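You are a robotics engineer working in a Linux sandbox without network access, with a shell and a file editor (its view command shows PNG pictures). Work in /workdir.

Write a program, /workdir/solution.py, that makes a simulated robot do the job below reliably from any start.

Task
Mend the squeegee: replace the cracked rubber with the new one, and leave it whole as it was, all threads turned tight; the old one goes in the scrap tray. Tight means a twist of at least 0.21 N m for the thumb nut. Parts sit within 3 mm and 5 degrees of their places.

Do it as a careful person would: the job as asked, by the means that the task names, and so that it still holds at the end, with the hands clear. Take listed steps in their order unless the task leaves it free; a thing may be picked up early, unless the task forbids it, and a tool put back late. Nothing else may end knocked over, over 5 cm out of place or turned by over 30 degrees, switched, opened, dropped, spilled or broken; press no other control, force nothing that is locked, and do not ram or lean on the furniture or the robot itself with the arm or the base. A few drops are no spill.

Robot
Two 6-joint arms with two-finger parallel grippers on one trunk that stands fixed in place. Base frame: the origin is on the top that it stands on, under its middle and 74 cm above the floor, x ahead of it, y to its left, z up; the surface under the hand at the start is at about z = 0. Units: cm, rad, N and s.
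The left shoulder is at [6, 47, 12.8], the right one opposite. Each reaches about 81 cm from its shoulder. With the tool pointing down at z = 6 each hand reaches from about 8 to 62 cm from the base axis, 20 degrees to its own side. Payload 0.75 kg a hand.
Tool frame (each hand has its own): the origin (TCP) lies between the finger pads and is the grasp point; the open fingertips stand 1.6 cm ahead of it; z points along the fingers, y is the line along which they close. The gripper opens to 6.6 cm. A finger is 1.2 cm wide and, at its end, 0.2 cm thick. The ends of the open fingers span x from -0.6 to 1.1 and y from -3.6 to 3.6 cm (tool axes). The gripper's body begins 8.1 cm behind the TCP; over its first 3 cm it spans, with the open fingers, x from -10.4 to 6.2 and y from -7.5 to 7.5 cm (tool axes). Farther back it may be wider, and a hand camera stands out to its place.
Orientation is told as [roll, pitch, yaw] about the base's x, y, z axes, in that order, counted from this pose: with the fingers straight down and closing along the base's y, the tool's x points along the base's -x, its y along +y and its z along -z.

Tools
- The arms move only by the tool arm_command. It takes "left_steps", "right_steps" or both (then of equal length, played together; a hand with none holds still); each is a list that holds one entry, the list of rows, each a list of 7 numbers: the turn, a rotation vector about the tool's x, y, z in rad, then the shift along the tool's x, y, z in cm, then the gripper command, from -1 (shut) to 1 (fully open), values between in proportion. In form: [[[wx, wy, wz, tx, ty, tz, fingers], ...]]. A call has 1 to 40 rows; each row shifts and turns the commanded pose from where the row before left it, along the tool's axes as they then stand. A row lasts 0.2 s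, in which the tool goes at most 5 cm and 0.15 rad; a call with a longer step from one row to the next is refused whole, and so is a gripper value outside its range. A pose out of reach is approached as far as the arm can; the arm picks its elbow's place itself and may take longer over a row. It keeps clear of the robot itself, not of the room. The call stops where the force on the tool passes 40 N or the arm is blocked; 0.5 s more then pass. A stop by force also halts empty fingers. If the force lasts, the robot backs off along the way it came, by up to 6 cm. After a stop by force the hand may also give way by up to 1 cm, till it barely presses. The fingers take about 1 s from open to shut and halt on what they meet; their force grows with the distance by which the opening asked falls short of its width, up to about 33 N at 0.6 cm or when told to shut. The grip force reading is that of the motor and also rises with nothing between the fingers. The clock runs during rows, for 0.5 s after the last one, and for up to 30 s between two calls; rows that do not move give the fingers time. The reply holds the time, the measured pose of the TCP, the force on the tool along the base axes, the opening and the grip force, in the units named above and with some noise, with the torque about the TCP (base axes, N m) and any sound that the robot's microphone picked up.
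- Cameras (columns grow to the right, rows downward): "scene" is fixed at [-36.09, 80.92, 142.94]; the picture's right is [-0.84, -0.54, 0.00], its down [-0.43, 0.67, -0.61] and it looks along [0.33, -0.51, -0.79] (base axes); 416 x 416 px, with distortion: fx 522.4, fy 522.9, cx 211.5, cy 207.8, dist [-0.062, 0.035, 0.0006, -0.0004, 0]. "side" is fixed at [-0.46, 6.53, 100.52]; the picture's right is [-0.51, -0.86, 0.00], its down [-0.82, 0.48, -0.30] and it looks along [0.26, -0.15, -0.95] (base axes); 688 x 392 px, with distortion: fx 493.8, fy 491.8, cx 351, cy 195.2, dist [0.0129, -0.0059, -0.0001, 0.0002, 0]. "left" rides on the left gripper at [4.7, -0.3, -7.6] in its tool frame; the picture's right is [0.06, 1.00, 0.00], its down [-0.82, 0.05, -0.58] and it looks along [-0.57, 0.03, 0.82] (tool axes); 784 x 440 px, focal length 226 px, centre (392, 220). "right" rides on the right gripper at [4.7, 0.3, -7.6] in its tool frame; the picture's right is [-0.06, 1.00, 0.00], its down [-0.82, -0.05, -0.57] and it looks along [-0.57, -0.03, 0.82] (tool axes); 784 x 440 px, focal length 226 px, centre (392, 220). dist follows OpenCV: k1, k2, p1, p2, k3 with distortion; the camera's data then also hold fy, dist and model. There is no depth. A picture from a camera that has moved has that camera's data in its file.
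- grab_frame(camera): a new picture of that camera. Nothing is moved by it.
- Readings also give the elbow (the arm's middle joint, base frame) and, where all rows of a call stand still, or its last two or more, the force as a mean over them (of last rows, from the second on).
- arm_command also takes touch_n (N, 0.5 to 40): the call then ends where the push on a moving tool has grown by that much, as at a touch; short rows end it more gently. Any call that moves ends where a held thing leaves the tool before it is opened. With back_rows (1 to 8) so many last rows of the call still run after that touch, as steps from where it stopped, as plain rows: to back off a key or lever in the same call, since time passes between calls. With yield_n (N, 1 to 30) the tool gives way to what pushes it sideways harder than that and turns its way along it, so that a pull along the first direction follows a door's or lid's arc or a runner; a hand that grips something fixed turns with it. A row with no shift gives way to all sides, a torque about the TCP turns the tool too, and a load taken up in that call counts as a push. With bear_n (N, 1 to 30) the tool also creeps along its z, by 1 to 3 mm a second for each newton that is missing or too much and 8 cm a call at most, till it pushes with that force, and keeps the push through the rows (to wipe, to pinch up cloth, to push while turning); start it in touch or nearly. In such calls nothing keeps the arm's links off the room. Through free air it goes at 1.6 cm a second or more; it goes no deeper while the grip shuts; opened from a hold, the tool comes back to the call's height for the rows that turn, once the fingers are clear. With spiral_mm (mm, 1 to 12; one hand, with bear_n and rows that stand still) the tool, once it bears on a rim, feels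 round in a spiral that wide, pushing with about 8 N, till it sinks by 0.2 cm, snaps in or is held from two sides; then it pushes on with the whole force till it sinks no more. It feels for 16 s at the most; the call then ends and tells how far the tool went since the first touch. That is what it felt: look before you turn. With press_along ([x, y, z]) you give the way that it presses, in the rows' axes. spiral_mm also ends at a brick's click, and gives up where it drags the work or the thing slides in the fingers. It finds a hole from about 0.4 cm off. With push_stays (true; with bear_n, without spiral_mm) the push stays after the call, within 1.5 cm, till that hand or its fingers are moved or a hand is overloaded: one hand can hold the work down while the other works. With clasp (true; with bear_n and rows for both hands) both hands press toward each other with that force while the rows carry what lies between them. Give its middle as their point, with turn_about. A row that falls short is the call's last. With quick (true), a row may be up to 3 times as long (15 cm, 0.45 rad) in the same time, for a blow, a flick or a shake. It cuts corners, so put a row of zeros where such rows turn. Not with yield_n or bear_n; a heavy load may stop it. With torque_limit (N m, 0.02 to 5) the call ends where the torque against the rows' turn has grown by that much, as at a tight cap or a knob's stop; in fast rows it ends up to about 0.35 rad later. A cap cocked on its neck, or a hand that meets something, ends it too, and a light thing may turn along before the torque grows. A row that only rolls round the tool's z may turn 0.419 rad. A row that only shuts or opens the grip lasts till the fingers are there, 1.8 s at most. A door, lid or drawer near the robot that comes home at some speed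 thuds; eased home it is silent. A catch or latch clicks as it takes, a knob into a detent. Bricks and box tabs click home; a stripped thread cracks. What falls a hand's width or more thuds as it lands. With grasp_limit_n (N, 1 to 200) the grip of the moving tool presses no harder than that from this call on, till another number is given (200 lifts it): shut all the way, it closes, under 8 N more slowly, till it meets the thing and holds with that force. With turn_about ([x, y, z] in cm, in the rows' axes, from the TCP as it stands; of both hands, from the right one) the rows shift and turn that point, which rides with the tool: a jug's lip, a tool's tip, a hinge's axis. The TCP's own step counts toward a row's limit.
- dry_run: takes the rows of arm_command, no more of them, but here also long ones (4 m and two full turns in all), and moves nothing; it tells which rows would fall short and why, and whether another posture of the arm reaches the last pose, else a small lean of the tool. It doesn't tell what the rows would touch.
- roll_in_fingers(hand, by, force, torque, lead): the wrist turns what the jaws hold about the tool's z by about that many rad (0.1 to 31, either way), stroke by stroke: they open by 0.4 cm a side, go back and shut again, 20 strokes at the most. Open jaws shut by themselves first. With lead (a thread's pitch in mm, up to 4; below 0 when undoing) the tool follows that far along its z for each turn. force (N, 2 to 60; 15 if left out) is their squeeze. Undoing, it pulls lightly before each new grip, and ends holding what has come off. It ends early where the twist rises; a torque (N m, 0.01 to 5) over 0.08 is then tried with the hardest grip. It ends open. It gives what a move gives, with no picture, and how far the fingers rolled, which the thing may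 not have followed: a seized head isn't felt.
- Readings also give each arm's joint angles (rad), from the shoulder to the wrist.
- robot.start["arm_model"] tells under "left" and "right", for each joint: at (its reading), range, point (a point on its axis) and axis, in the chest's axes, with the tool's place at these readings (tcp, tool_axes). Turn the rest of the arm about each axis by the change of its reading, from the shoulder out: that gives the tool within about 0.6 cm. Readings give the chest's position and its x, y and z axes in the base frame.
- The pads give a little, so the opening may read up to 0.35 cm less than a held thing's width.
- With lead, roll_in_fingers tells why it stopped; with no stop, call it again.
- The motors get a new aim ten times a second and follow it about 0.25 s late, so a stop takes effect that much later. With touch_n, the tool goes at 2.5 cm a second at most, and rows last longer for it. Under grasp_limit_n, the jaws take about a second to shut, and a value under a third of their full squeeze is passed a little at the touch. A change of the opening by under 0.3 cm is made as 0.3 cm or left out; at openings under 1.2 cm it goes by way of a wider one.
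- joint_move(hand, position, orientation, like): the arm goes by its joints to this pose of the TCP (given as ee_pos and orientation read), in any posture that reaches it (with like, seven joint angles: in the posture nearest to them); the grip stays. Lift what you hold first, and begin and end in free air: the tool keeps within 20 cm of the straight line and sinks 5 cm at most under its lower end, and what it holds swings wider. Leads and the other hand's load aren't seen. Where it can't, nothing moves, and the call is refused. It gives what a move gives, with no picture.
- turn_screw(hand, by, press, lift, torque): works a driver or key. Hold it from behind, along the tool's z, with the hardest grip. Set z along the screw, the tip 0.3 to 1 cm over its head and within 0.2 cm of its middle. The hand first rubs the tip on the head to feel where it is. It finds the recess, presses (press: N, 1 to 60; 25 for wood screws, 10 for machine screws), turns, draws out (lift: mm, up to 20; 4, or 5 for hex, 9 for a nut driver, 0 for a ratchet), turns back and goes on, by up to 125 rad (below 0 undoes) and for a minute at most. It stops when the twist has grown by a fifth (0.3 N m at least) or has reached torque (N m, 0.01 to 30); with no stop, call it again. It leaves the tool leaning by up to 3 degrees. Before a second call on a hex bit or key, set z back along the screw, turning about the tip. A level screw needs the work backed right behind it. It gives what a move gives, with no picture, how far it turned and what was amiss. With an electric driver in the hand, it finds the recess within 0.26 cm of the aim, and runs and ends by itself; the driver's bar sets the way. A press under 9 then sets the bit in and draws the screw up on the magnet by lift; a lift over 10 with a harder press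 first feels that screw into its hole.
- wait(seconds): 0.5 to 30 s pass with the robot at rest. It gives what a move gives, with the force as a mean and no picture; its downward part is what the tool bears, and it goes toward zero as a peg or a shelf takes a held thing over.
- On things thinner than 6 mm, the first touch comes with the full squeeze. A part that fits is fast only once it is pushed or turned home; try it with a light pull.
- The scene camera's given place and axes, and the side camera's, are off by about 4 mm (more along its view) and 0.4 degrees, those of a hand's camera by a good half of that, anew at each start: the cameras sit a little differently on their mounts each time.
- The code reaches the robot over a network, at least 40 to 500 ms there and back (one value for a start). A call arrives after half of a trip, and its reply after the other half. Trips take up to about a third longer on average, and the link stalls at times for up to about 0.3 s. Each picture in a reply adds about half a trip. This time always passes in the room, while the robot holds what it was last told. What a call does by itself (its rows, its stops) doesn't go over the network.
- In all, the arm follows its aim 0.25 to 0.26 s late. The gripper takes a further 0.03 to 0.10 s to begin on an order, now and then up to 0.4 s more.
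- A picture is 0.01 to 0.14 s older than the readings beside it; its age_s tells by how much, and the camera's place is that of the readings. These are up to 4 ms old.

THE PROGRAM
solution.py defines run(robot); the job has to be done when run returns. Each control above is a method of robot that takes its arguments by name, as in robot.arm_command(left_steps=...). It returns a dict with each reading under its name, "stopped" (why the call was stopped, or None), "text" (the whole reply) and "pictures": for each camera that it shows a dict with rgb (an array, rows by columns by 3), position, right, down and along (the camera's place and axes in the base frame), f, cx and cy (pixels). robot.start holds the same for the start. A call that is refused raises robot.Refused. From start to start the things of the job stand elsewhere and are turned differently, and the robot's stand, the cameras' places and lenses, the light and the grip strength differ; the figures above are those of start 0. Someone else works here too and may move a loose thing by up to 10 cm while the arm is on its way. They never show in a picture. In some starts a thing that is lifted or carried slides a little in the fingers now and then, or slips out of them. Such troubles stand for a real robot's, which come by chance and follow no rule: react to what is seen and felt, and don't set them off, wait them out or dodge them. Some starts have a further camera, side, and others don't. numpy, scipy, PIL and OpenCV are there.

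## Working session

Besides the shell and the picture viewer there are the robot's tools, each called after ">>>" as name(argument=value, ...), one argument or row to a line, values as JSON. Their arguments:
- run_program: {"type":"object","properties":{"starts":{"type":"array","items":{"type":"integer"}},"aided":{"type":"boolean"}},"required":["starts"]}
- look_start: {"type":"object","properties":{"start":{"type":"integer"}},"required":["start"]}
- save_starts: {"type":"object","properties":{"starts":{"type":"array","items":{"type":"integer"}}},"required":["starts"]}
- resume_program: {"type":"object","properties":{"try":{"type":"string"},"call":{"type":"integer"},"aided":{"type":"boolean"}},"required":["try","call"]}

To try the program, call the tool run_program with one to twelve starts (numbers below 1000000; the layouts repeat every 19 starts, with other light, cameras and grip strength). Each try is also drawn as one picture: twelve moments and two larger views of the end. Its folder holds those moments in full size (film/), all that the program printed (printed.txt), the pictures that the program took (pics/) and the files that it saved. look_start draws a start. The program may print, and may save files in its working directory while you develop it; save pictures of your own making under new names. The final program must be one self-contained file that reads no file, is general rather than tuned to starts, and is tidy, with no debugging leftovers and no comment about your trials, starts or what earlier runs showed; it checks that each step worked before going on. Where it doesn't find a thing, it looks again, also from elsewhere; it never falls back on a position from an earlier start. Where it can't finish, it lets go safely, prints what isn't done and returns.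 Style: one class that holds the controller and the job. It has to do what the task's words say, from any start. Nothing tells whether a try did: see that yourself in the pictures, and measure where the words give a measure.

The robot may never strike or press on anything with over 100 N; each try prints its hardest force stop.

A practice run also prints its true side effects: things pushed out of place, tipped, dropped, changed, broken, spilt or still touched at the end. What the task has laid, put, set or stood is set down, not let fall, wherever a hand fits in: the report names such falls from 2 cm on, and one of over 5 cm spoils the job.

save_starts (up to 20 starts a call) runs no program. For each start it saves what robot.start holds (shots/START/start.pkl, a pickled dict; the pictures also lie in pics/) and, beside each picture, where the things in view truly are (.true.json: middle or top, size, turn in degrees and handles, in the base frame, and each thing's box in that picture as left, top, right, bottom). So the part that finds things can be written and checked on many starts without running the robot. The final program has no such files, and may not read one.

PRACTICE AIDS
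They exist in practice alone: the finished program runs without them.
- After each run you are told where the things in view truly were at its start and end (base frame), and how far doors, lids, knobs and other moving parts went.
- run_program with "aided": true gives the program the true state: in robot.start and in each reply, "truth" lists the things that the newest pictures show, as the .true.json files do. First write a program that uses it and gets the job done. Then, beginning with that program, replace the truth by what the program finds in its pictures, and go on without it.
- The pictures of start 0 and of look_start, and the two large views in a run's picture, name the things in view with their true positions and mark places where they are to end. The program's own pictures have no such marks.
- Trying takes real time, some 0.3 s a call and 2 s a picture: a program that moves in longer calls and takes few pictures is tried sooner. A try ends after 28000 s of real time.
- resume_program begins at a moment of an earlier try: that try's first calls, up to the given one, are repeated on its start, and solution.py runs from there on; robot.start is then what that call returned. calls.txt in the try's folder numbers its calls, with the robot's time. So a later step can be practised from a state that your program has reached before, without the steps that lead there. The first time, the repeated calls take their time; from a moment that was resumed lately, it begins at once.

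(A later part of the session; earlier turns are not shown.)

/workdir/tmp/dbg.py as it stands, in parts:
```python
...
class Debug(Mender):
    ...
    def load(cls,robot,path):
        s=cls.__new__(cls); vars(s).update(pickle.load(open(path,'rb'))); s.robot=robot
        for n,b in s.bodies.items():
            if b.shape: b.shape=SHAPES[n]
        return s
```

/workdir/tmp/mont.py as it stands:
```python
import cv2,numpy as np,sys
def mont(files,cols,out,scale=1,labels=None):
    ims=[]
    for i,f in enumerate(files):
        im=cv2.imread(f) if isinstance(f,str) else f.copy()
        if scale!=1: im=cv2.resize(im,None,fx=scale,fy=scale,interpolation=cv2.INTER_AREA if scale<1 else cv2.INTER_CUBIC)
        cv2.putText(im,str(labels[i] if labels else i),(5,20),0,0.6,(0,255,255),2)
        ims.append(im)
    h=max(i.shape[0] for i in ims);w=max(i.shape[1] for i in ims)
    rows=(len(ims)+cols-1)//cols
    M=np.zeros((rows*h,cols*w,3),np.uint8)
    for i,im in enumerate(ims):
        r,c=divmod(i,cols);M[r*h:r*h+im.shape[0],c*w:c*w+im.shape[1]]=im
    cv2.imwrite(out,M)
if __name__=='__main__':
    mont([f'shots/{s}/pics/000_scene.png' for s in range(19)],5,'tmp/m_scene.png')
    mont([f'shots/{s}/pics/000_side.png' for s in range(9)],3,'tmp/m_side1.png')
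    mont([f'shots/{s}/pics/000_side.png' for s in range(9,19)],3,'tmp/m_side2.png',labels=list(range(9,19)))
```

```bash
cd /workdir && cat tmp/lst.py; python tmp/lst.py | cut -c1-260 | head -80; cat shots/0/pics/*scene*.true.json | head -150
```

```text
import json,pickle,glob
for s in range(19):
    d=pickle.load(open(f'shots/{s}/start.pkl','rb'))
    print('---',s,list(d['pictures']) if 'pictures' in d else [k for k in d if isinstance(d[k],dict) and 'rgb' in d[k]], d['left_ee_pos'],d['right_ee_pos'], d['chest position'])
    seen={}
    for f in glob.glob(f'shots/{s}/pics/*.true.json'):
        for t in json.load(open(f))['things']:
            seen[(t['name'],tuple(t.get('centre',t.get('top'))))]=t
    for k,t in sorted(seen.items()):
        print('  ',t['name'],k[1],t['size'],t['yaw'],t.get('foot_top_z'))
--- 0 ['scene', 'right', 'left', 'side'] [34.64, 7.42, 21.46] [27.2, -22.79, 32.59] [-0.01, -0.02, 12.8]
   clamp strip (25.7, -6.5, 2.2) [18.0, 2.5, 0.8] -112.0 [1.8, 2.6]
   cracked rubber (24.4, -5.9, 1.4) [18.0, 5.5, 0.9] -112.0 [0.9, 1.8]
   new rubber (24.9, -29.3, 0.5) [18.0, 5.5, 0.9] -131.0 [0.0, 0.9]
   scrap (32.6, 21.9, 0.4) [22.4, 11.4] -79.0 None
   scrap tray (32.6, 21.9, 1.3) [23.0, 12.0, 2.5] -79.0 [0.0, 2.5]
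   squeegee handle (28.7, -7.6, 2.2) [18.0, 9.6, 4.3] -112.0 [0.0, 4.3]
   squeegee leaflet (54.8, -5.0, 13.3) [42.0, 19.3, 26.5] -85.0 [0.0, 26.5]
   thumb nut (23.8, -11.1, 3.3) [2.8, 2.8, 1.5] -112.0 [2.6, 4.1]
   thumb nut (27.5, -1.8, 3.3) [2.8, 2.8, 1.5] -112.0 [2.6, 4.1]
--- 1 ['scene', 'right', 'left', 'side'] [37.98, 26.03, 21.69] [33.05, -12.72, 21.48] [0.0, 0.0, 12.8]
   clamp strip (21.8, 3.8, 2.2) [18.0, 2.5, 0.8] -81.0 [1.8, 2.6]
   cracked rubber (20.4, 3.6, 1.4) [18.0, 5.5, 0.9] -81.0 [0.9, 1.8]
   new rubber (34.4, -32.1, 0.5) [18.0, 5.5, 0.9] 105.0 [0.0, 0.9]
   scrap (28.9, 31.5, 0.4) [22.4, 11.4] -96.0 None
   scrap tray (28.9, 31.5, 1.3) [23.0, 12.0, 2.5] -96.0 [0.0, 2.5]
   squeegee handle (25.0, 4.4, 2.2) [18.0, 9.6, 4.3] -81.0 [0.0, 4.3]
   squeegee leaflet (58.5, 8.0, 13.3) [42.0, 19.3, 26.5] -78.0 [0.0, 26.5]
   thumb nut (21.0, 8.8, 3.3) [2.8, 2.8, 1.5] -81.0 [2.6, 4.1]
   thumb nut (22.5, -1.1, 3.3) [2.8, 2.8, 1.5] -81.0 [2.6, 4.1]
--- 2 ['scene', 'right', 'left', 'side'] [33.52, 11.34, 21.54] [31.84, -15.55, 26.03] [0.0, 0.02, 12.8]
   clamp strip (36.6, -1.3, 2.2) [18.0, 2.5, 0.8] -8.0 [1.8, 2.6]
   cracked rubber (36.4, -2.7, 1.4) [18.0, 5.5, 0.9] -8.0 [0.9, 1.8]
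   new rubber (27.0, -29.7, 0.5) [18.0, 5.5, 0.9] -25.0 [0.0, 0.9]
   scrap (43.6, 22.4, 0.4) [22.4, 11.4] -90.0 None
   scrap tray (43.6, 22.4, 1.3) [23.0, 12.0, 2.5] -90.0 [0.0, 2.5]
   squeegee handle (37.0, 1.9, 2.2) [18.0, 9.6, 4.3] -8.0 [0.0, 4.3]
   squeegee leaflet (62.9, -2.3, 13.3) [42.0, 19.3, 26.5] -96.0 [0.0, 26.5]
   thumb nut (31.6, -0.6, 3.3) [2.8, 2.8, 1.5] -8.0 [2.6, 4.1]
   thumb nut (41.5, -2.0, 3.3) [2.8, 2.8, 1.5] -8.0 [2.6, 4.1]
--- 3 ['scene', 'right', 'left', 'side'] [39.61, 47.04, 20.46] [27.73, -42.73, 32.41] [0.01, 0.01, 12.8]
   clamp strip (8.7, -18.5, 2.2) [18.0, 2.5, 0.8] -83.0 [1.8, 2.6]
   cracked rubber (7.3, -18.7, 1.4) [18.0, 5.5, 0.9] -83.0 [0.9, 1.8]
   empty brown ink tub (57.0, 79.0, 4.1) [8.8, 8.8, 8.2] -80.0 [0.0, 8.2]
   lid (57.0, 79.0, 8.1) [9.6, 9.6, 1.0] -80.0 [7.7, 8.6]
   new rubber (30.6, -6.8, 0.5) [18.0, 5.5, 0.9] -164.0 [0.0, 0.9]
   scrap (15.4, 17.4, 0.4) [22.4, 11.4] -81.0 None
   scrap tray (15.4, 17.4, 1.3) [23.0, 12.0, 2.5] -81.0 [0.0, 2.5]
   squeegee handle (11.9, -18.2, 2.2) [18.0, 9.6, 4.3] -83.0 [0.0, 4.3]
   thumb nut (8.1, -13.6, 3.3) [2.8, 2.8, 1.5] -83.0 [2.6, 4.1]
   thumb nut (9.2, -23.5, 3.3) [2.8, 2.8, 1.5] -83.0 [2.6, 4.1]
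--- 4 ['scene', 'right', 'left', 'side'] [32.53, 14.07, 21.48] [33.8, -10.58, 21.48] [-0.01, -0.0, 12.81]
   clamp strip (32.5, 1.9, 2.2) [18.0, 2.5, 0.8] -55.0 [1.8, 2.6]
   cracked rubber (31.3, 1.0, 1.4) [18.0, 5.5, 0.9] -55.0 [0.9, 1.8]
   new rubber (26.5, -24.7, 0.5) [18.0, 5.5, 0.9] 129.0 [0.0, 0.9]
   scrap (32.0, 29.3, 0.4) [22.4, 11.4] -110.0 None
   scrap tray (32.0, 29.3, 1.3) [23.0, 12.0, 2.5] -110.0 [0.0, 2.5]
   squeegee handle (35.1, 3.7, 2.2) [18.0, 9.6, 4.3] -55.0 [0.0, 4.3]
   squeegee leaflet (56.8, 8.8, 13.3) [42.0, 19.3, 26.5] -89.0 [0.0, 26.5]
   thumb nut (29.6, 5.9, 3.3) [2.8, 2.8, 1.5] -55.0 [2.6, 4.1]
   thumb nut (35.4, -2.2, 3.3) [2.8, 2.8, 1.5] -55.0 [2.6, 4.1]
--- 5 ['scene', 'right', 'left', 'side'] [39.59, 47.07, 23.36] [35.75, -47.26, 23.89] [0.01, 0.0, 12.79]
   clamp strip (11.8, -22.7, 2.2) [18.0, 2.5, 0.8] -98.0 [1.8, 2.6]
   cracked rubber (10.4, -22.5, 1.4) [18.0, 5.5, 0.9] -98.0 [0.9, 1.8]
   empty brown ink tub (62.0, 79.0, 4.1) [8.8, 8.8, 8.2] -80.0 [0.0, 8.2]
   lid (62.0, 79.0, 8.1) [9.6, 9.6, 1.0] -80.0 [7.7, 8.6]
   new rubber (32.0, -24.3, 0.5) [18.0, 5.5, 0.9] -47.0 [0.0, 0.9]
   scrap (24.2, -0.5, 0.4) [22.4, 11.4] 17.0 None
   squeegee handle (15.0, -23.1, 2.2) [18.0, 9.6, 4.3] -98.0 [0.0, 4.3]
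   thumb nut (11.1, -27.6, 3.3) [2.8, 2.8, 1.5] -98.0 [2.6, 4.1]
   thumb nut (12.5, -17.7, 3.3) [2.8, 2.8, 1.5] -98.0 [2.6, 4.1]
--- 6 ['scene', 'right', 'left', 'side'] [34.89, 6.24, 21.36] [34.92, -23.08, 24.37] [-0.01, -0.0, 12.79]
   clamp strip (17.7, -4.4, 2.2) [18.0, 2.5, 0.8] -62.0 [1.8, 2.6]
   cracked rubber (16.5, -5.0, 1.4) [18.0, 5.5, 0.9] -62.0 [0.9, 1.8]
   new rubber (16.8, -23.1, 0.5) [18.0, 5.5, 0.9] 30.0 [0.0, 0.9]
   scrap (16.0, 24.3, 0.4) [22.4, 11.4] -81.0 None
   scrap tray (16.0, 24.3, 1.3) [23.0, 12.0, 2.5] -81.0 [0.0, 2.5]
   squeegee handle (20.6, -2.9, 2.2) [18.0, 9.6, 4.3] -62.0 [0.0, 4.3]
   squeegee leaflet (50.5, 8.6, 13.3) [42.0, 19.3, 26.5] -83.0 [0.0, 26.5]
   thumb nut (15.4, 0.0, 3.3) [2.8, 2.8, 1.5] -62.0 [2.6, 4.1]
   thumb nut (20.1, -8.8, 3.3) [2.8, 2.8, 1.5] -62.0 [2.6, 4.1]
--- 7 ['scene', 'right', 'left', 'side'] [34.0, 9.93, 23.64] [36.43, -20.59, 21.62] [0.01, 0.0, 12.8]
   clamp strip (11.7, -3.4, 2.2) [18.0, 2.5, 0.8] -101.0 [1.8, 2.6]
   cracked rubber (10.3, -3.1, 1.4) [18.0, 5.5, 0.9] -101.0 [0.9, 1.8]
   new rubber (16.3, -24.1, 0.5) [18.0, 5.5, 0.9] -29.0 [0.0, 0.9]
   scrap (22.1, 22.0, 0.4) [22.4, 11.4] -76.0 None
   scrap tray (22.1, 22.0, 1.3) [23.0, 12.0, 2.5] -76.0 [0.0, 2.5]
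   squeegee handle (14.8, -4.0, 2.2) [18.0, 9.6, 4.3] -101.0 [0.0, 4.3]
   squeegee leaflet (49.3, -7.2, 13.3) [42.0, 19.3, 26.5] -89.0 [0.0, 26.5]
   thumb nut (10.7, -8.3, 3.3) [2.8, 2.8, 1.5] -101.0 [2.6, 4.1]
{"time_s": 0.0, "things": [{"name": "squeegee handle", "centre": [28.7, -7.6, 2.2], "size": [18.0, 9.6, 4.3], "yaw": -112.0, "tilt": 0, "foot_top_z": [0.0, 4.3], "box": [162, 185, 213, 230]}, {"name": "new rubber", "centre": [24.9, -29.3, 0.5], "size": [18.0, 5.5, 0.9], "yaw": -131.0, "tilt": 0, "foot_top_z": [0.0, 0.9], "box": [206, 162, 258, 184]}, {"name": "clamp strip", "centre": [25.7, -6.5, 2.2], "size": [18.0, 2.5, 0.8], "yaw": -112.0, "tilt": 0, "foot_top_z": [1.8, 2.6], "box": [171, 197, 219, 227]}, {"name": "thumb nut", "centre": [27.5, -1.8, 3.3], "size": [2.8, 2.8, 1.5], "yaw": -112.0, "tilt": 0, "foot_top_z": [2.6, 4.1], "box": [179, 212, 187, 220]}, {"name": "thumb nut", "centre": [23.8, -11.1, 3.3], "size": [2.8, 2.8, 1.5], "yaw": -112.0, "tilt": 0, "foot_top_z": [2.6, 4.1], "box": [204, 198, 211, 206]}, {"name": "cracked rubber", "centre": [24.4, -5.9, 1.4], "size": [18.0, 5.5, 0.9], "yaw": -112.0, "tilt": 0, "foot_top_z": [0.9, 1.8], "box": [171, 203, 224, 235]}, {"name": "scrap", "top": [32.6, 21.9, 0.4], "size": [22.4, 11.4], "yaw": -79.0}, {"name": "scrap tray", "centre": [32.6, 21.9, 1.3], "size": [23.0, 12.0, 2.5], "yaw": -79.0, "tilt": 0, "foot_top_z": [0.0, 2.5], "box": [95, 239, 160, 301]}, {"name": "squeegee leaflet", "centre": [54.8, -5.0, 13.3], "size": [42.0, 19.3, 26.5], "yaw": -85.0, "tilt": 0, "foot_top_z": [0.0, 26.5], "box": [61, 87, 178, 236]}]}
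```

View /workdir/start0/pics/000_scene.png

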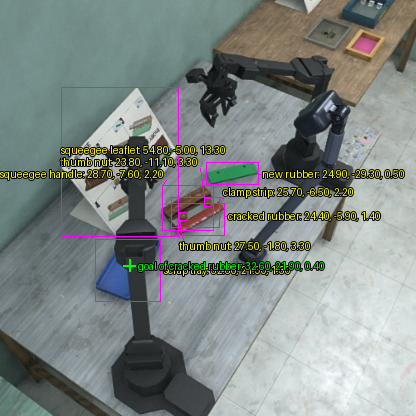

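```bash
cd /workdir && python -c "
import sys; sys.path.insert(0,'tmp')
from mont import mont
mont(['runs/013_start0/fit001.jpg','runs/013_start0/fit002.jpg','runs/013_start12/fit001.jpg','runs/013_start9/fit004.jpg'],2,'tmp/m1.png',0.55)
"; head -60 runs/013_start0/log.txt | cut -c1-250
```

```text
mount left 0.9913793103448276
mount right 1.0
#1 t=4.8 arm_command left 19 {} pos [19.8, 62.26, 25.23] q6 -0.354 F [-2.0, -0.9, -4.6] T [0.2, -0.06, 0.04] gap 6.61 0.0   []
     move to [20. 62. 26.] miss [0.51 3.24 7.7 ] mm [23.9 15.4  2.9] play [ 0.9 17.6 11.7  5.7  4.8  1.5]
#2 t=9.0 arm_command right 16 {} pos [20.15, -62.16, 25.4] q6 -0.337 F [2.4, -3.1, 1.1] T [-0.09, 0.04, -0.03] gap 6.61 0.0   []
     move to [ 20. -62.  26.] miss [-2.08 -0.68  6.  ] mm [-22.5  16.1  -3.9] play [ 1.4 17.  10.7  5.6  5.1  3.2]
#3 t=13.3 arm_command right 17 {} pos [25.02, -24.97, 21.49] q6 1.264 F [1.6, 3.5, 1.0] T [0.07, -0.15, 0.01] gap 6.61 0.0   []
     move to [ 25. -25.  22.] miss [-0.07  0.35  5.1 ] mm [ 22.9 -13.8   7.4] play [ 0.9 15.5 11.1  4.5  5.1  1.5]
#4 t=15.9 arm_command right 9 {} pos [28.72, -6.78, 15.3] q6 1.445 F [3.0, 5.0, 2.8] T [-0.17, 0.19, -0.03] gap 6.61 0.1   []
     move to [28.7 -6.5 16. ] miss [-1.23 -2.52  7.  ] mm [20.3 -8.2 -0.2] play [ 0.9 14.5 12.5  8.   5.2  1.5]
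#5 grab right
search 0.67642725 [26.0, -8.5, 0.0, 0.0, 0.0, -109.19]
   fit001 {'handle': '124/127', 'old': '46/79', 'strip': '105/105', 'nut0': '76/76', 'nut1': '72/74'} toolstep [-0.155  0.007 -0.116 -0.05  -0.001  0.   ]
        handle None [26.41, -7.53, 0.0, -0.0, -0.0, -109.55]
        old handle [-0.0, -1.41, 0.91, -0.01, -0.01, -0.04]
        strip handle [0.01, -0.0, 1.8, 0.04, 0.03, 0.02]
        nut0 handle [-5.0, 0.0, 2.59, -0.0, 0.0, -0.0]
        nut1 handle [5.0, 0.0, 2.59, -0.01, 0.0, 0.0]
#6 t=18.6 arm_command right 3 {} pos [28.7, -6.82, 15.3] q6 1.445 F [-2.6, -3.2, -1.9] T [0.17, -0.07, 0.01] gap 3.81 0.1   []
#7 t=23.8 arm_command right 22 {} pos [24.46, -12.65, 8.96] q6 -0.993 F [-2.4, -5.1, -3.5] T [0.21, -0.03, -0.03] gap 3.81 0.1   []
     move to [ 24.74 -12.24   9.59] miss [2.99 3.45 6.15] mm [-17.   15.6  -0.5] play [ 0.9 18.2  7.7  8.   6.3  1.8]
#8 t=25.6 arm_command right 5 {} pos [24.65, -12.3, 9.58] q6 -0.993 F [-3.3, -6.1, -2.6] T [0.24, -0.05, 0.03] gap 3.81 0.1   []
     move to [ 24.74 -12.24   9.59] miss [ 0.87  0.1  -0.26] mm [ 2.4  3.1 -0.4] play [ 1.  17.6  8.8  8.   6.2  2.3]
#9 grab right
   fit002 {'handle': '108/109', 'old': '47/82', 'strip': '52/52', 'nut1': '72/74'} toolstep [ 0.182  0.097 -0.037 -0.001  0.004  0.045]
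        handle None [26.33, -7.53, 0.0, -0.0, -0.0, -112.11]
        old handle [-0.01, -1.37, 0.9, 0.0, -0.01, -0.09]
        strip handle [-0.0, 0.0, 1.81, 0.01, -0.0, 0.01]
        nut1 handle [5.0, 0.0, 2.63, -0.0, 0.0, 0.0]
   TRUE clamp strip [25.7, -6.5, 2.2] -112.0 0 [1.8, 2.6]
   TRUE thumb nut [27.5, -1.8, 3.3] -112.0 0 [2.6, 4.1]
   TRUE thumb nut [23.8, -11.1, 3.3] -112.0 0 [2.6, 4.1]
#10 t=28.1 arm_command right 5 {} pos [24.4, -12.16, 6.78] q6 -1.028 F [0.3, -0.4, -2.4] T [0.23, -0.06, -0.01] gap 3.81 0.1   []
     move to [ 24.45 -12.16   7.13] miss [2.31 0.45 2.44] mm [-3.3  8.9  2.6] play [ 1.2 16.4  7.9  8.   6.2  2.7]
#11 t=29.9 arm_command right 5 {} pos [24.44, -11.93, 6.98] q6 -1.033 F [0.7, 1.4, -1.5] T [0.2, 0.01, -0.03] gap 3.81 0.0   []
     move to [ 24.45 -12.16   7.13] miss [ 0.5  -1.03  0.37] mm [ 2.3  2.7 -2. ] play [ 1.4 17.2  7.3  8.   6.2  2.5]
#12 grab right
   fit003 {'handle': '84/86', 'old': '36/70', 'strip': '45/45', 'nut1': '73/74'} toolstep [ 0.007  0.004 -0.009 -0.001  0.    -0.   ]
        handle None [26.33, -7.55, -0.0, -0.0, -0.0, -112.08]
        old handle [-0.0, -1.39, 0.9, 0.02, 0.02, -0.06]
        strip handle [-0.01, 0.0, 1.81, -0.01, -0.02, -0.01]
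        nut1 handle [5.0, -0.0, 2.62, 0.0, 0.0, 0.0]
   TRUE clamp strip [25.7, -6.5, 2.2] -112.0 0 [1.8, 2.6]
   TRUE thumb nut [27.5, -1.8, 3.3] -112.0 0 [2.6, 4.1]
   TRUE thumb nut [23.8, -11.1, 3.3] -112.0 0 [2.6, 4.1]
#13 t=32.4 arm_command right 5 {} pos [24.31, -12.05, 4.65] q6 -1.038 F [0.1, 0.0, -1.4] T [-0.08, 0.11, -0.02] gap 3.81 0.2   []
     move to [ 24.45 -12.18   4.82] miss [0.66 0.61 0.5 ] mm [-1.9  2.2 -0.6] play [ 1.4 17.2  6.9  8.   6.3  2.4]
#14 grab right
   fit004 {'handle': '80/82', 'old': '30/61', 'strip': '33/35', 'nut1': '68/74'} toolstep [-0.039 -0.037  0.025  0.001 -0.001 -0.   ]
        handle None [26.33, -7.47, 0.0, -0.0, -0.0, -112.15]
        old handle [-0.0, -1.39, 0.89, 0.04, 0.02, -0.13]
        strip handle [-0.02, -0.0, 1.81, -0.01, -0.02, 0.07]
        nut1 handle [5.0, -0.0, 2.6, 0.0, 0.01, 0.0]
   TRUE clamp strip [25.7, -6.5, 2.2] -112.0 0 [1.8, 2.6]
   TRUE thumb nut [27.5, -1.8, 3.3] -112.0 0 [2.6, 4.1]
   TRUE thumb nut [23.8, -11.1, 3.3] -112.0 0 [2.6, 4.1]
#15 t=34.9 arm_command right 5 {} pos [24.31, -12.06, 4.68] q6 -1.028 F [0.6, -0.9, -1.2] T [-0.02, 0.12, -0.04] gap 3.81 0.1   []
     move to [ 24.44 -12.1    4.81] miss [1.11 0.58 0.41] mm [0.9 5.1 4.4] play [ 1.3 17.7  8.1  8.   6.4  1.5]
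#16 t=36.7 arm_command right 5 {} pos [24.32, -11.98, 4.64] q6 -1.038 F [-0.3, -1.2, -1.2] T [-0.02, 0.1, -0.01] gap 3.81 0.1   []
     move to [ 24.44 -12.1    4.81] miss [0.47 0.08 0.81] mm [-2.   3.3 -3. ] play [ 1.3 17.1  8.   8.   6.   1.5]
```

View /workdir/tmp/m1.png

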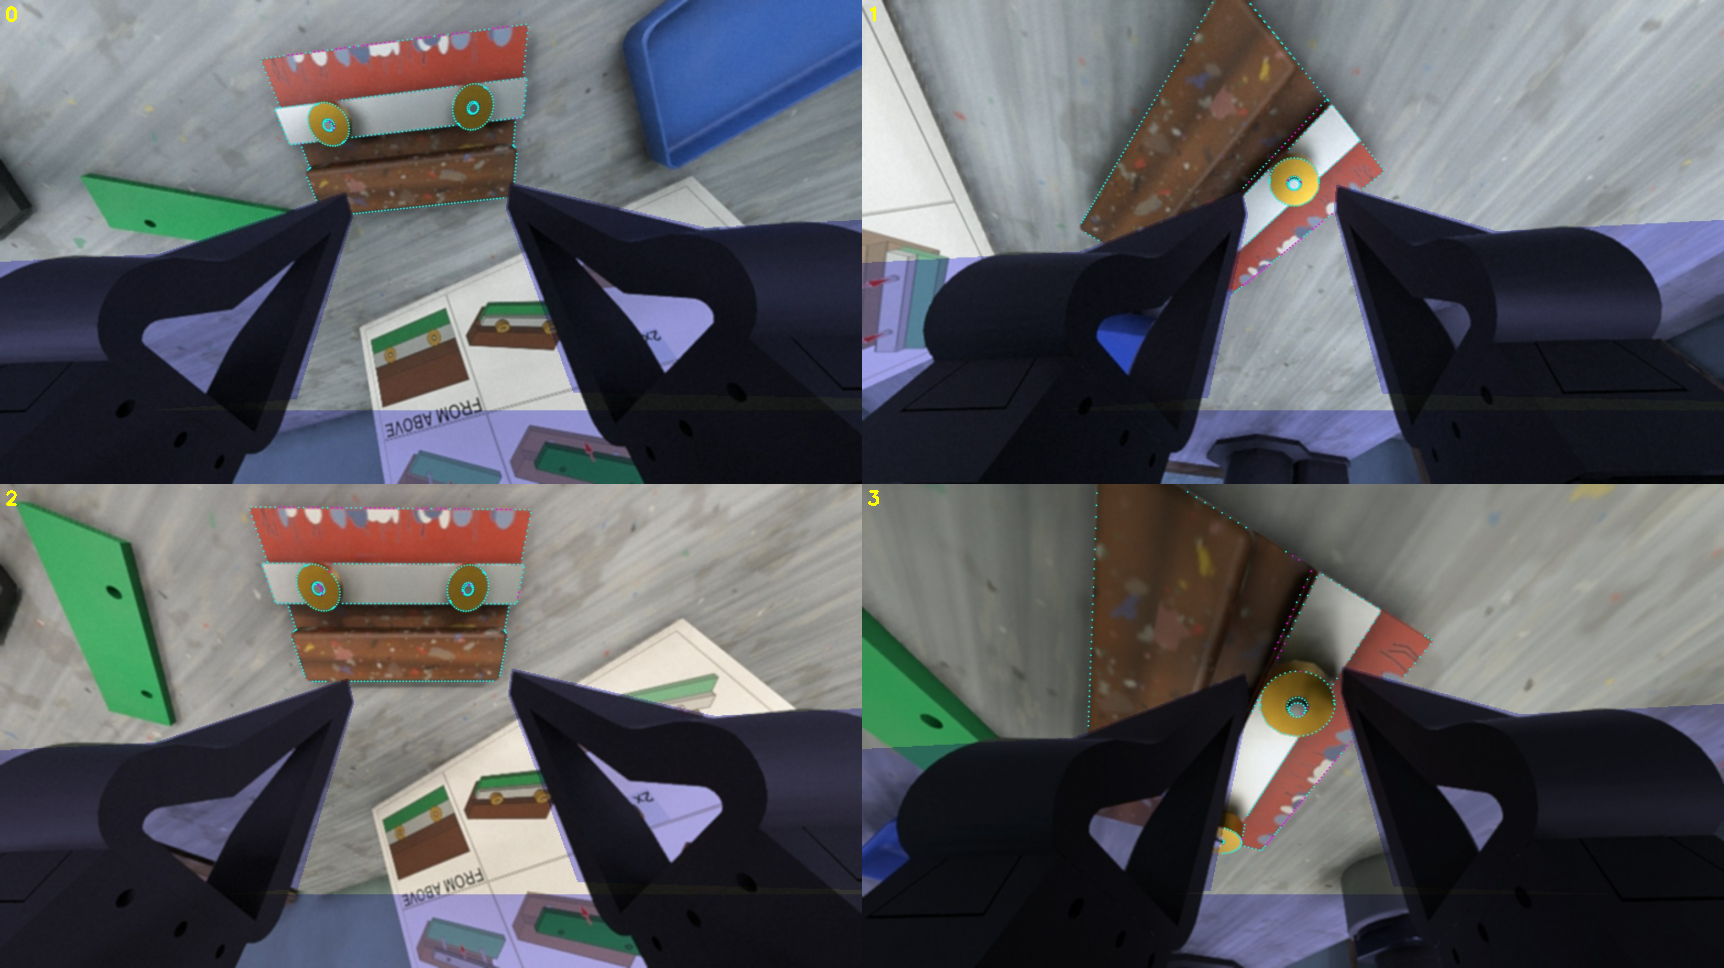

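```bash
cd /workdir && for i in 4 5 6 8; do echo "---- x$i"; sed -n '/^def run/,$p' tmp/x$i.py; done; cat tmp/tq.py; python - <<'E'
import pickle
d=pickle.load(open('/workdir/shots/0/start.pkl','rb'))
print(d['arm_model'])
print([k for k in d])
E
```

```text
---- x4
def run(robot):
    s=Exp.load(Spy(robot),'/workdir/runs/007_start0/state119.pkl'); s.robot.n=119
    R=s.arms['right']
    y0=s.yaw_for_roll(R,s.where('nut1')[:3,3],-2.85)
    s.reach(R,downward(s.where('nut1')[:3,3]+(0,0,1.7),y0),0.1); s.look(R)
    s.set_gap(R,0,grasp_limit_n=15)
    s.assume('nut1','right',inverse(s.where('right'))@s.where('nut1'),GRIPPED)
    s.move(R,frame((0,0,2.5))@s.where('right'),1.0); s.look(R)
    for z in (4.9,4.5,4.5):
        t=carry(s.where('handle'),(5,0,z)); off=s.where('nut1')[:3,3]-s.where('right')[:3,3]
        s.reach(R,downward(t-off,y0),0.06); s.look(R); log('NUT in handle',short(inverse(s.where('handle'))@s.where('nut1')))
    s.save()
    t=carry(s.where('handle'),(5,0,3.3)); off=s.where('nut1')[:3,3]-s.where('right')[:3,3]
    s.move(R,downward(t-off,y0),0.3); s.look(R); log('NUT in handle',short(inverse(s.where('handle'))@s.where('nut1')))
    s.save()
    for i in range(8):
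        if i: 
            s.reach(R,downward(s.where('nut1')[:3,3]+(0,0,1.95),y0),0.15)
            s.set_gap(R,0,grasp_limit_n=12)
        s.press(R,0.4)
        st=s.roll(R,5.7,torque_limit=0.1)
        s.send(R,[R.angles]*2)
        s.set_gap(R,3.8)
        if i==0:
            P=inverse(s.where('handle'))@s.where('nut1'); s.assume('nut1','handle',flat(5,0,P[2,3]),THREADED)
        s.roll(R,-2.85-R.angles[5])
        s.look(R); s.save()
        if st: break
---- x5
def run(robot):
    s=Exp.load(Spy(robot),'/workdir/runs/008_start0/state185.pkl'); s.robot.n=185
    R=s.arms['right']
    y0=s.yaw_for_roll(R,s.where('nut1')[:3,3],-2.85)
    for i in range(3):
        s.reach(R,downward(s.where('nut1')[:3,3]+(0,0,2.1),y0),0.15)
        s.set_gap(R,0,grasp_limit_n=200)
        s.press(R,0.4)
        st=s.roll(R,5.7,torque_limit=0.12)
        if st: break
        s.send(R,[R.angles]*2)
        s.set_gap(R,3.8)
        s.roll(R,-2.85-R.angles[5])
        s.look(R); s.save()
    s.robot.grab_frame(camera='scene'); s.tell('nut','strip')
    s.press(R,0.4)
    s.roll(R,-0.6)
    for i in range(26):
        s.roll(R,0.06); log('   lag',(R.aim-R.angles)[5].round(3))
        if i%3==2: s.robot.grab_frame(camera='scene'); s.tell('nut','strip')
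---- x6
def run(robot):
    s=Exp.load(Spy(robot),'/workdir/runs/008_start0/state185.pkl'); s.robot.n=185
    R=s.arms['right']
    y0=s.yaw_for_roll(R,s.where('nut1')[:3,3],-2.85)
    for i,(by,pace) in enumerate([(4.5,0.41),(5.0,0.2),(5.0,0.2)]):
        s.reach(R,downward(s.where('nut1')[:3,3]+(0,0,2.2),y0),0.15)
        s.set_gap(R,0,grasp_limit_n=200)
        s.press(R,0.15)
        st=s.roll(R,by,pace,torque_limit=0.1)
        s.robot.grab_frame(camera='scene'); s.tell('nut','strip')
        s.send(R,[R.angles]*2)
        s.set_gap(R,3.8)
        s.roll(R,-2.85-R.angles[5])
        s.look(R); s.save()
        if st: break
    y0=s.yaw_for_roll(R,s.where('nut1')[:3,3],-1.5)
    s.reach(R,downward(s.where('nut1')[:3,3]+(0,0,2.2),y0),0.1)
    s.set_gap(R,0,grasp_limit_n=200)
    s.press(R,0.5)
    s.save()
    s.roll(R,-0.5,0.1)
    for i in range(44):
        aim=R.aim+np.r_[np.zeros(5),0.04]
        s.send(R,[aim]*4); log('   lag',(R.aim-R.angles)[5].round(3))
        if i%2==1: s.robot.grab_frame(camera='scene'); s.tell('nut')
---- x8
def run(robot):
    s=Exp(Spy(robot))
    R,yaw=s.prepare()
    s.set_gap(R,3.8)
    y0=s.yaw_for_roll(R,s.where('nut1')[:3,3],-2.0)
    for z in (7,4.5,2.3):
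        s.reach(R,downward(s.where('nut1')[:3,3]+(0,0,z),y0),0.15); s.look(R)
    s.reach(R,downward(s.where('nut1')[:3,3]+(0,0,2.3),y0),0.1)
    s.set_gap(R,0,grasp_limit_n=200)
    s.press(R,0.3)
    s.roll(R,0.8,0.2)
    high=0
    for i in range(70):
        aim=R.aim+np.r_[np.zeros(5),0.05]
        s.send(R,[aim]*2); log('   lag',(R.aim-R.angles)[5].round(3))
        if i%3==2: s.robot.grab_frame(camera='scene'); s.tell('nut')
        if s.robot.last['right_ft_torque'][2]>0.28 or high:
            high+=1
            if high==1: s.press(R,1.0)
        if high>22: break
import re,sys
for d in sys.argv[1:]:
    L=open(d+'/log.txt').read().split('\n'); out=[]; y=[]
    for i,l in enumerate(L):
        m=re.search(r'pos \[.*?, .*?, (\S+)\] q6 (\S+) F \[.*, (\S+)\] T \[.*, (\S+)\] gap (\S+)',l)
        if m and i+1<len(L) and 'lag' in L[i+1]: out.append(f'{m[4]}({float(L[i+1].split()[-1])*1e3:.0f})/{float(m[3]):.0f}'+(l[l.rfind('['):] if not l.endswith('[]') else '')); z=m[1]; g=m[5]
        if l[:4] in ('NO P','PRES','UNDO'): out.append('\n'+l+'\n')
        if 'grab scene' in l:
            a=[float(re.search(r'\] (\S+) ',L[i+k])[1]) for k in (1,2)]
            out.append(f'  rel {(a[0]-a[1])%360} h {a[0]} z {z} gap {g}\n')
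    print(d,'\n',' '.join(out))
{'left': {'at': [0.94405, 0.49655, 0.00017, 0.90391, 0.00105, 1.75249, 0.94073], 'range': [[-3.05433, 3.05433], [-1.81514, 1.22173], [0.0, 0.0], [0.03491, 3.10669], [-3.05433, 3.05433], [-1.8326, 2.19911], [-3.05433, 3.05433]], 'point': [[6.0, 47.0, -4.8], [6.0, 47.0, 0.0], [6.0, 47.0, 0.0], [17.45, 31.18, 23.54], [29.02, 15.22, 26.93], [34.8, 7.24, 28.63], [34.72, 7.33, 18.15]], 'axis': [[0.0, 0.0, -1.0], [0.8099, 0.5866, 0.0], [0.0, 0.0, 0.0], [0.8099, 0.5866, 0.0], [-0.5781, 0.7982, -0.1694], [0.81, 0.5864, -0.0011], [0.0076, -0.0086, 0.9999]], 'slides': [False, False, False, False, False, False, False], 'tcp': [34.65, 7.41, 8.65], 'tool_axes': [[-1.0, 0.0026, 0.0068], [0.0027, 1.0, 0.0086], [-0.0068, 0.0086, -0.9999]]}, 'right': {'at': [0.85224, -0.06807, 0.0, 1.31964, -0.00035, 1.89979, 0.85172], 'range': [[-3.05433, 3.05433], [-1.81514, 1.22173], [0.0, 0.0], [0.03491, 3.10669], [-3.05433, 3.05433], [-1.8326, 2.19911], [-3.05433, 3.05433]], 'point': [[6.0, -47.0, -4.8], [6.0, -47.0, 0.0], [6.0, -47.0, 0.0], [8.57, -44.06, 30.34], [21.07, -29.77, 36.62], [27.32, -22.62, 39.75], [27.25, -22.7, 29.28]], 'axis': [[0.0, 0.0, 1.0], [-0.7528, 0.6582, 0.0], [0.0, 0.0, 0.0], [-0.7528, 0.6582, 0.0], [0.625, 0.7148, 0.3138], [-0.7528, 0.6583, -0.0003], [-0.0062, -0.0075, -1.0]], 'slides': [False, False, False, False, False, False, False], 'tcp': [27.2, -22.77, 19.78], 'tool_axes': [[-1.0, 0.0003, 0.0054], [0.0003, 1.0, -0.0075], [-0.0054, -0.0075, -1.0]]}}
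['stopped', 'text', 'time', 'left_ee_pos', 'left_orientation', 'left_contact_force', 'left_ft_torque', 'left_finger_gap', 'left_gripper_force', 'left_joint angles', 'left_elbow', 'right_ee_pos', 'right_orientation', 'right_contact_force', 'right_ft_torque', 'right_finger_gap', 'right_gripper_force', 'right_joint angles', 'right_elbow', 'chest position', 'chest axes', 'pictures', 'arm_model']
```

```bash
cd /workdir && python - <<'E'
import json,pickle,glob
import numpy as np
for s in range(19):
    seen={}
    for f in glob.glob(f'shots/{s}/pics/*.true.json'):
        for t in json.load(open(f))['things']:
            seen[t['name']]=t
    def f(n):
        t=seen.get(n)
        if not t: return '      -        '
        c=t.get('centre',t.get('top')); return f"({c[0]:5.1f},{c[1]:5.1f},{t['yaw']:5.0f})"
    others=[(n,t.get('centre')) for n,t in seen.items() if n not in('clamp strip','cracked rubber','new rubber','scrap','scrap tray','squeegee handle','squeegee leaflet','thumb nut')]
    print(s,'sq',f('clamp strip'),'new',f('new rubber'),'tray',f('scrap'),'leaf',f('squeegee leaflet'),others)
E
```

```text
0 sq ( 25.7, -6.5, -112) new ( 24.9,-29.3, -131) tray ( 32.6, 21.9,  -79) leaf ( 54.8, -5.0,  -85) []
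1 sq ( 21.8,  3.8,  -81) new ( 34.4,-32.1,  105) tray ( 28.9, 31.5,  -96) leaf ( 58.5,  8.0,  -78) []
2 sq ( 36.6, -1.3,   -8) new ( 27.0,-29.7,  -25) tray ( 43.6, 22.4,  -90) leaf ( 62.9, -2.3,  -96) []
3 sq (  8.7,-18.5,  -83) new ( 30.6, -6.8, -164) tray ( 15.4, 17.4,  -81) leaf       -         [('lid', [57.0, 79.0, 8.1]), ('empty brown ink tub', [57.0, 79.0, 4.1])]
4 sq ( 32.5,  1.9,  -55) new ( 26.5,-24.7,  129) tray ( 32.0, 29.3, -110) leaf ( 56.8,  8.8,  -89) []
5 sq ( 11.8,-22.7,  -98) new ( 32.0,-24.3,  -47) tray ( 24.2, -0.5,   17) leaf       -         [('lid', [62.0, 79.0, 8.1]), ('empty brown ink tub', [62.0, 79.0, 4.1])]
6 sq ( 17.7, -4.4,  -62) new ( 16.8,-23.1,   30) tray ( 16.0, 24.3,  -81) leaf ( 50.5,  8.6,  -83) []
7 sq ( 11.7, -3.4, -101) new ( 16.3,-24.1,  -29) tray ( 22.1, 22.0,  -76) leaf ( 49.3, -7.2,  -89) []
8 sq ( 21.3, -1.9, -101) new ( 42.0,  4.4,  -56) tray ( 26.1, 27.3,  -92) leaf ( 61.9, -4.1,  -90) []
9 sq ( 19.5, -9.6,  -86) new ( 39.5, -5.2,  129) tray ( 29.7, 16.9,  153) leaf ( 63.2, 18.4,  -94) []
10 sq ( 16.4,-27.8,  -94) new ( 54.4,-36.1, -172) tray ( 31.4, 17.5, -100) leaf       -         [('lid', [67.0, 79.0, 8.1])]
11 sq ( 18.7,  2.4, -109) new ( 22.0,-23.3,  175) tray ( 26.7, 30.2,  -76) leaf ( 49.7, -3.9,  -81) []
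12 sq ( 32.9,-17.8, -125) new ( 22.5,-41.4,  -58) tray ( 29.3, 21.7, -102) leaf ( 61.6,-18.9,  -82) []
13 sq ( 18.1,-15.8,  -99) new ( 26.6,-36.1, -142) tray ( 22.6,  8.9, -106) leaf ( 54.7,-23.7, -101) [('lid', [62.0, 74.0, 8.1]), ('empty brown ink tub', [62.0, 74.0, 4.1])]
14 sq ( 13.1,  3.8,  -68) new ( 29.3,-34.0,   52) tray ( 32.6, 30.3, -101) leaf ( 52.9, -7.1,  -80) []
15 sq ( 24.6, 10.1, -144) new ( 26.3,-18.3,  127) tray ( 24.1, 34.2, -106) leaf ( 52.9, -5.9,  -92) []
16 sq ( 30.6,  1.9,  -78) new ( 54.6,-17.1, -123) tray ( 28.5, 26.5,  -87) leaf ( 57.5, 16.2,  -86) []
17 sq ( 19.0, -7.6, -134) new ( 23.6,-33.5, -102) tray ( 23.1, 16.0, -106) leaf ( 45.5, -4.8,  -89) [('lid', [52.0, 79.0, 8.1]), ('empty brown ink tub', [52.0, 79.0, 4.1])]
18 sq ( 17.2,-14.9,  -26) new ( 37.5,-37.1,  -75) tray (  8.2, 21.3,  -79) leaf ( 44.2, -3.1,  -98) []
```

```bash
cd /workdir && df -h . | tail -1; du -sh runs; ls runs/013_start0/pics | head -12; cat runs/013_start0/pics/*005*right.json 2>/dev/null | head -c 900; echo; head -12 runs/013_start0/calls.txt | cut -c1-200; python - <<'E'
import pickle
name,pic,state,a,k=pickle.load(open('/workdir/runs/013_start0/fit001.pkl','rb'))
print({k:(v if k!='rgb' else v.shape) for k,v in pic.items()})
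E
python --version
```

```text
/dev/vda        252G  2.1G   80G   3% /
629M	runs
000_left.json
000_left.png
000_right.json
000_right.png
000_scene.json
000_scene.png
000_side.json
000_side.png
007_right.json
007_right.png
012_right.json
012_right.png

1 4.8 s arm_command
2 9.0 s arm_command
3 13.3 s arm_command
4 15.9 s arm_command
5 16.2 s grab_frame
6 18.6 s arm_command
7 23.8 s arm_command
8 25.6 s arm_command
9 25.9 s grab_frame
10 28.1 s arm_command
11 29.9 s arm_command
12 30.2 s grab_frame
{'position': array([24.53, -4.48, 22.79]), 'right': array([ 0.4295,  0.9028, -0.0221]), 'down': array([ 0.7397, -0.3376,  0.582 ]), 'along': array([ 0.518 , -0.2663, -0.8129]), 'f': 225.9, 'cx': 392.0, 'cy': 220.0, 'age_s': 0.099, 'rgb': (440, 784, 3)}
Python 3.13.15
```

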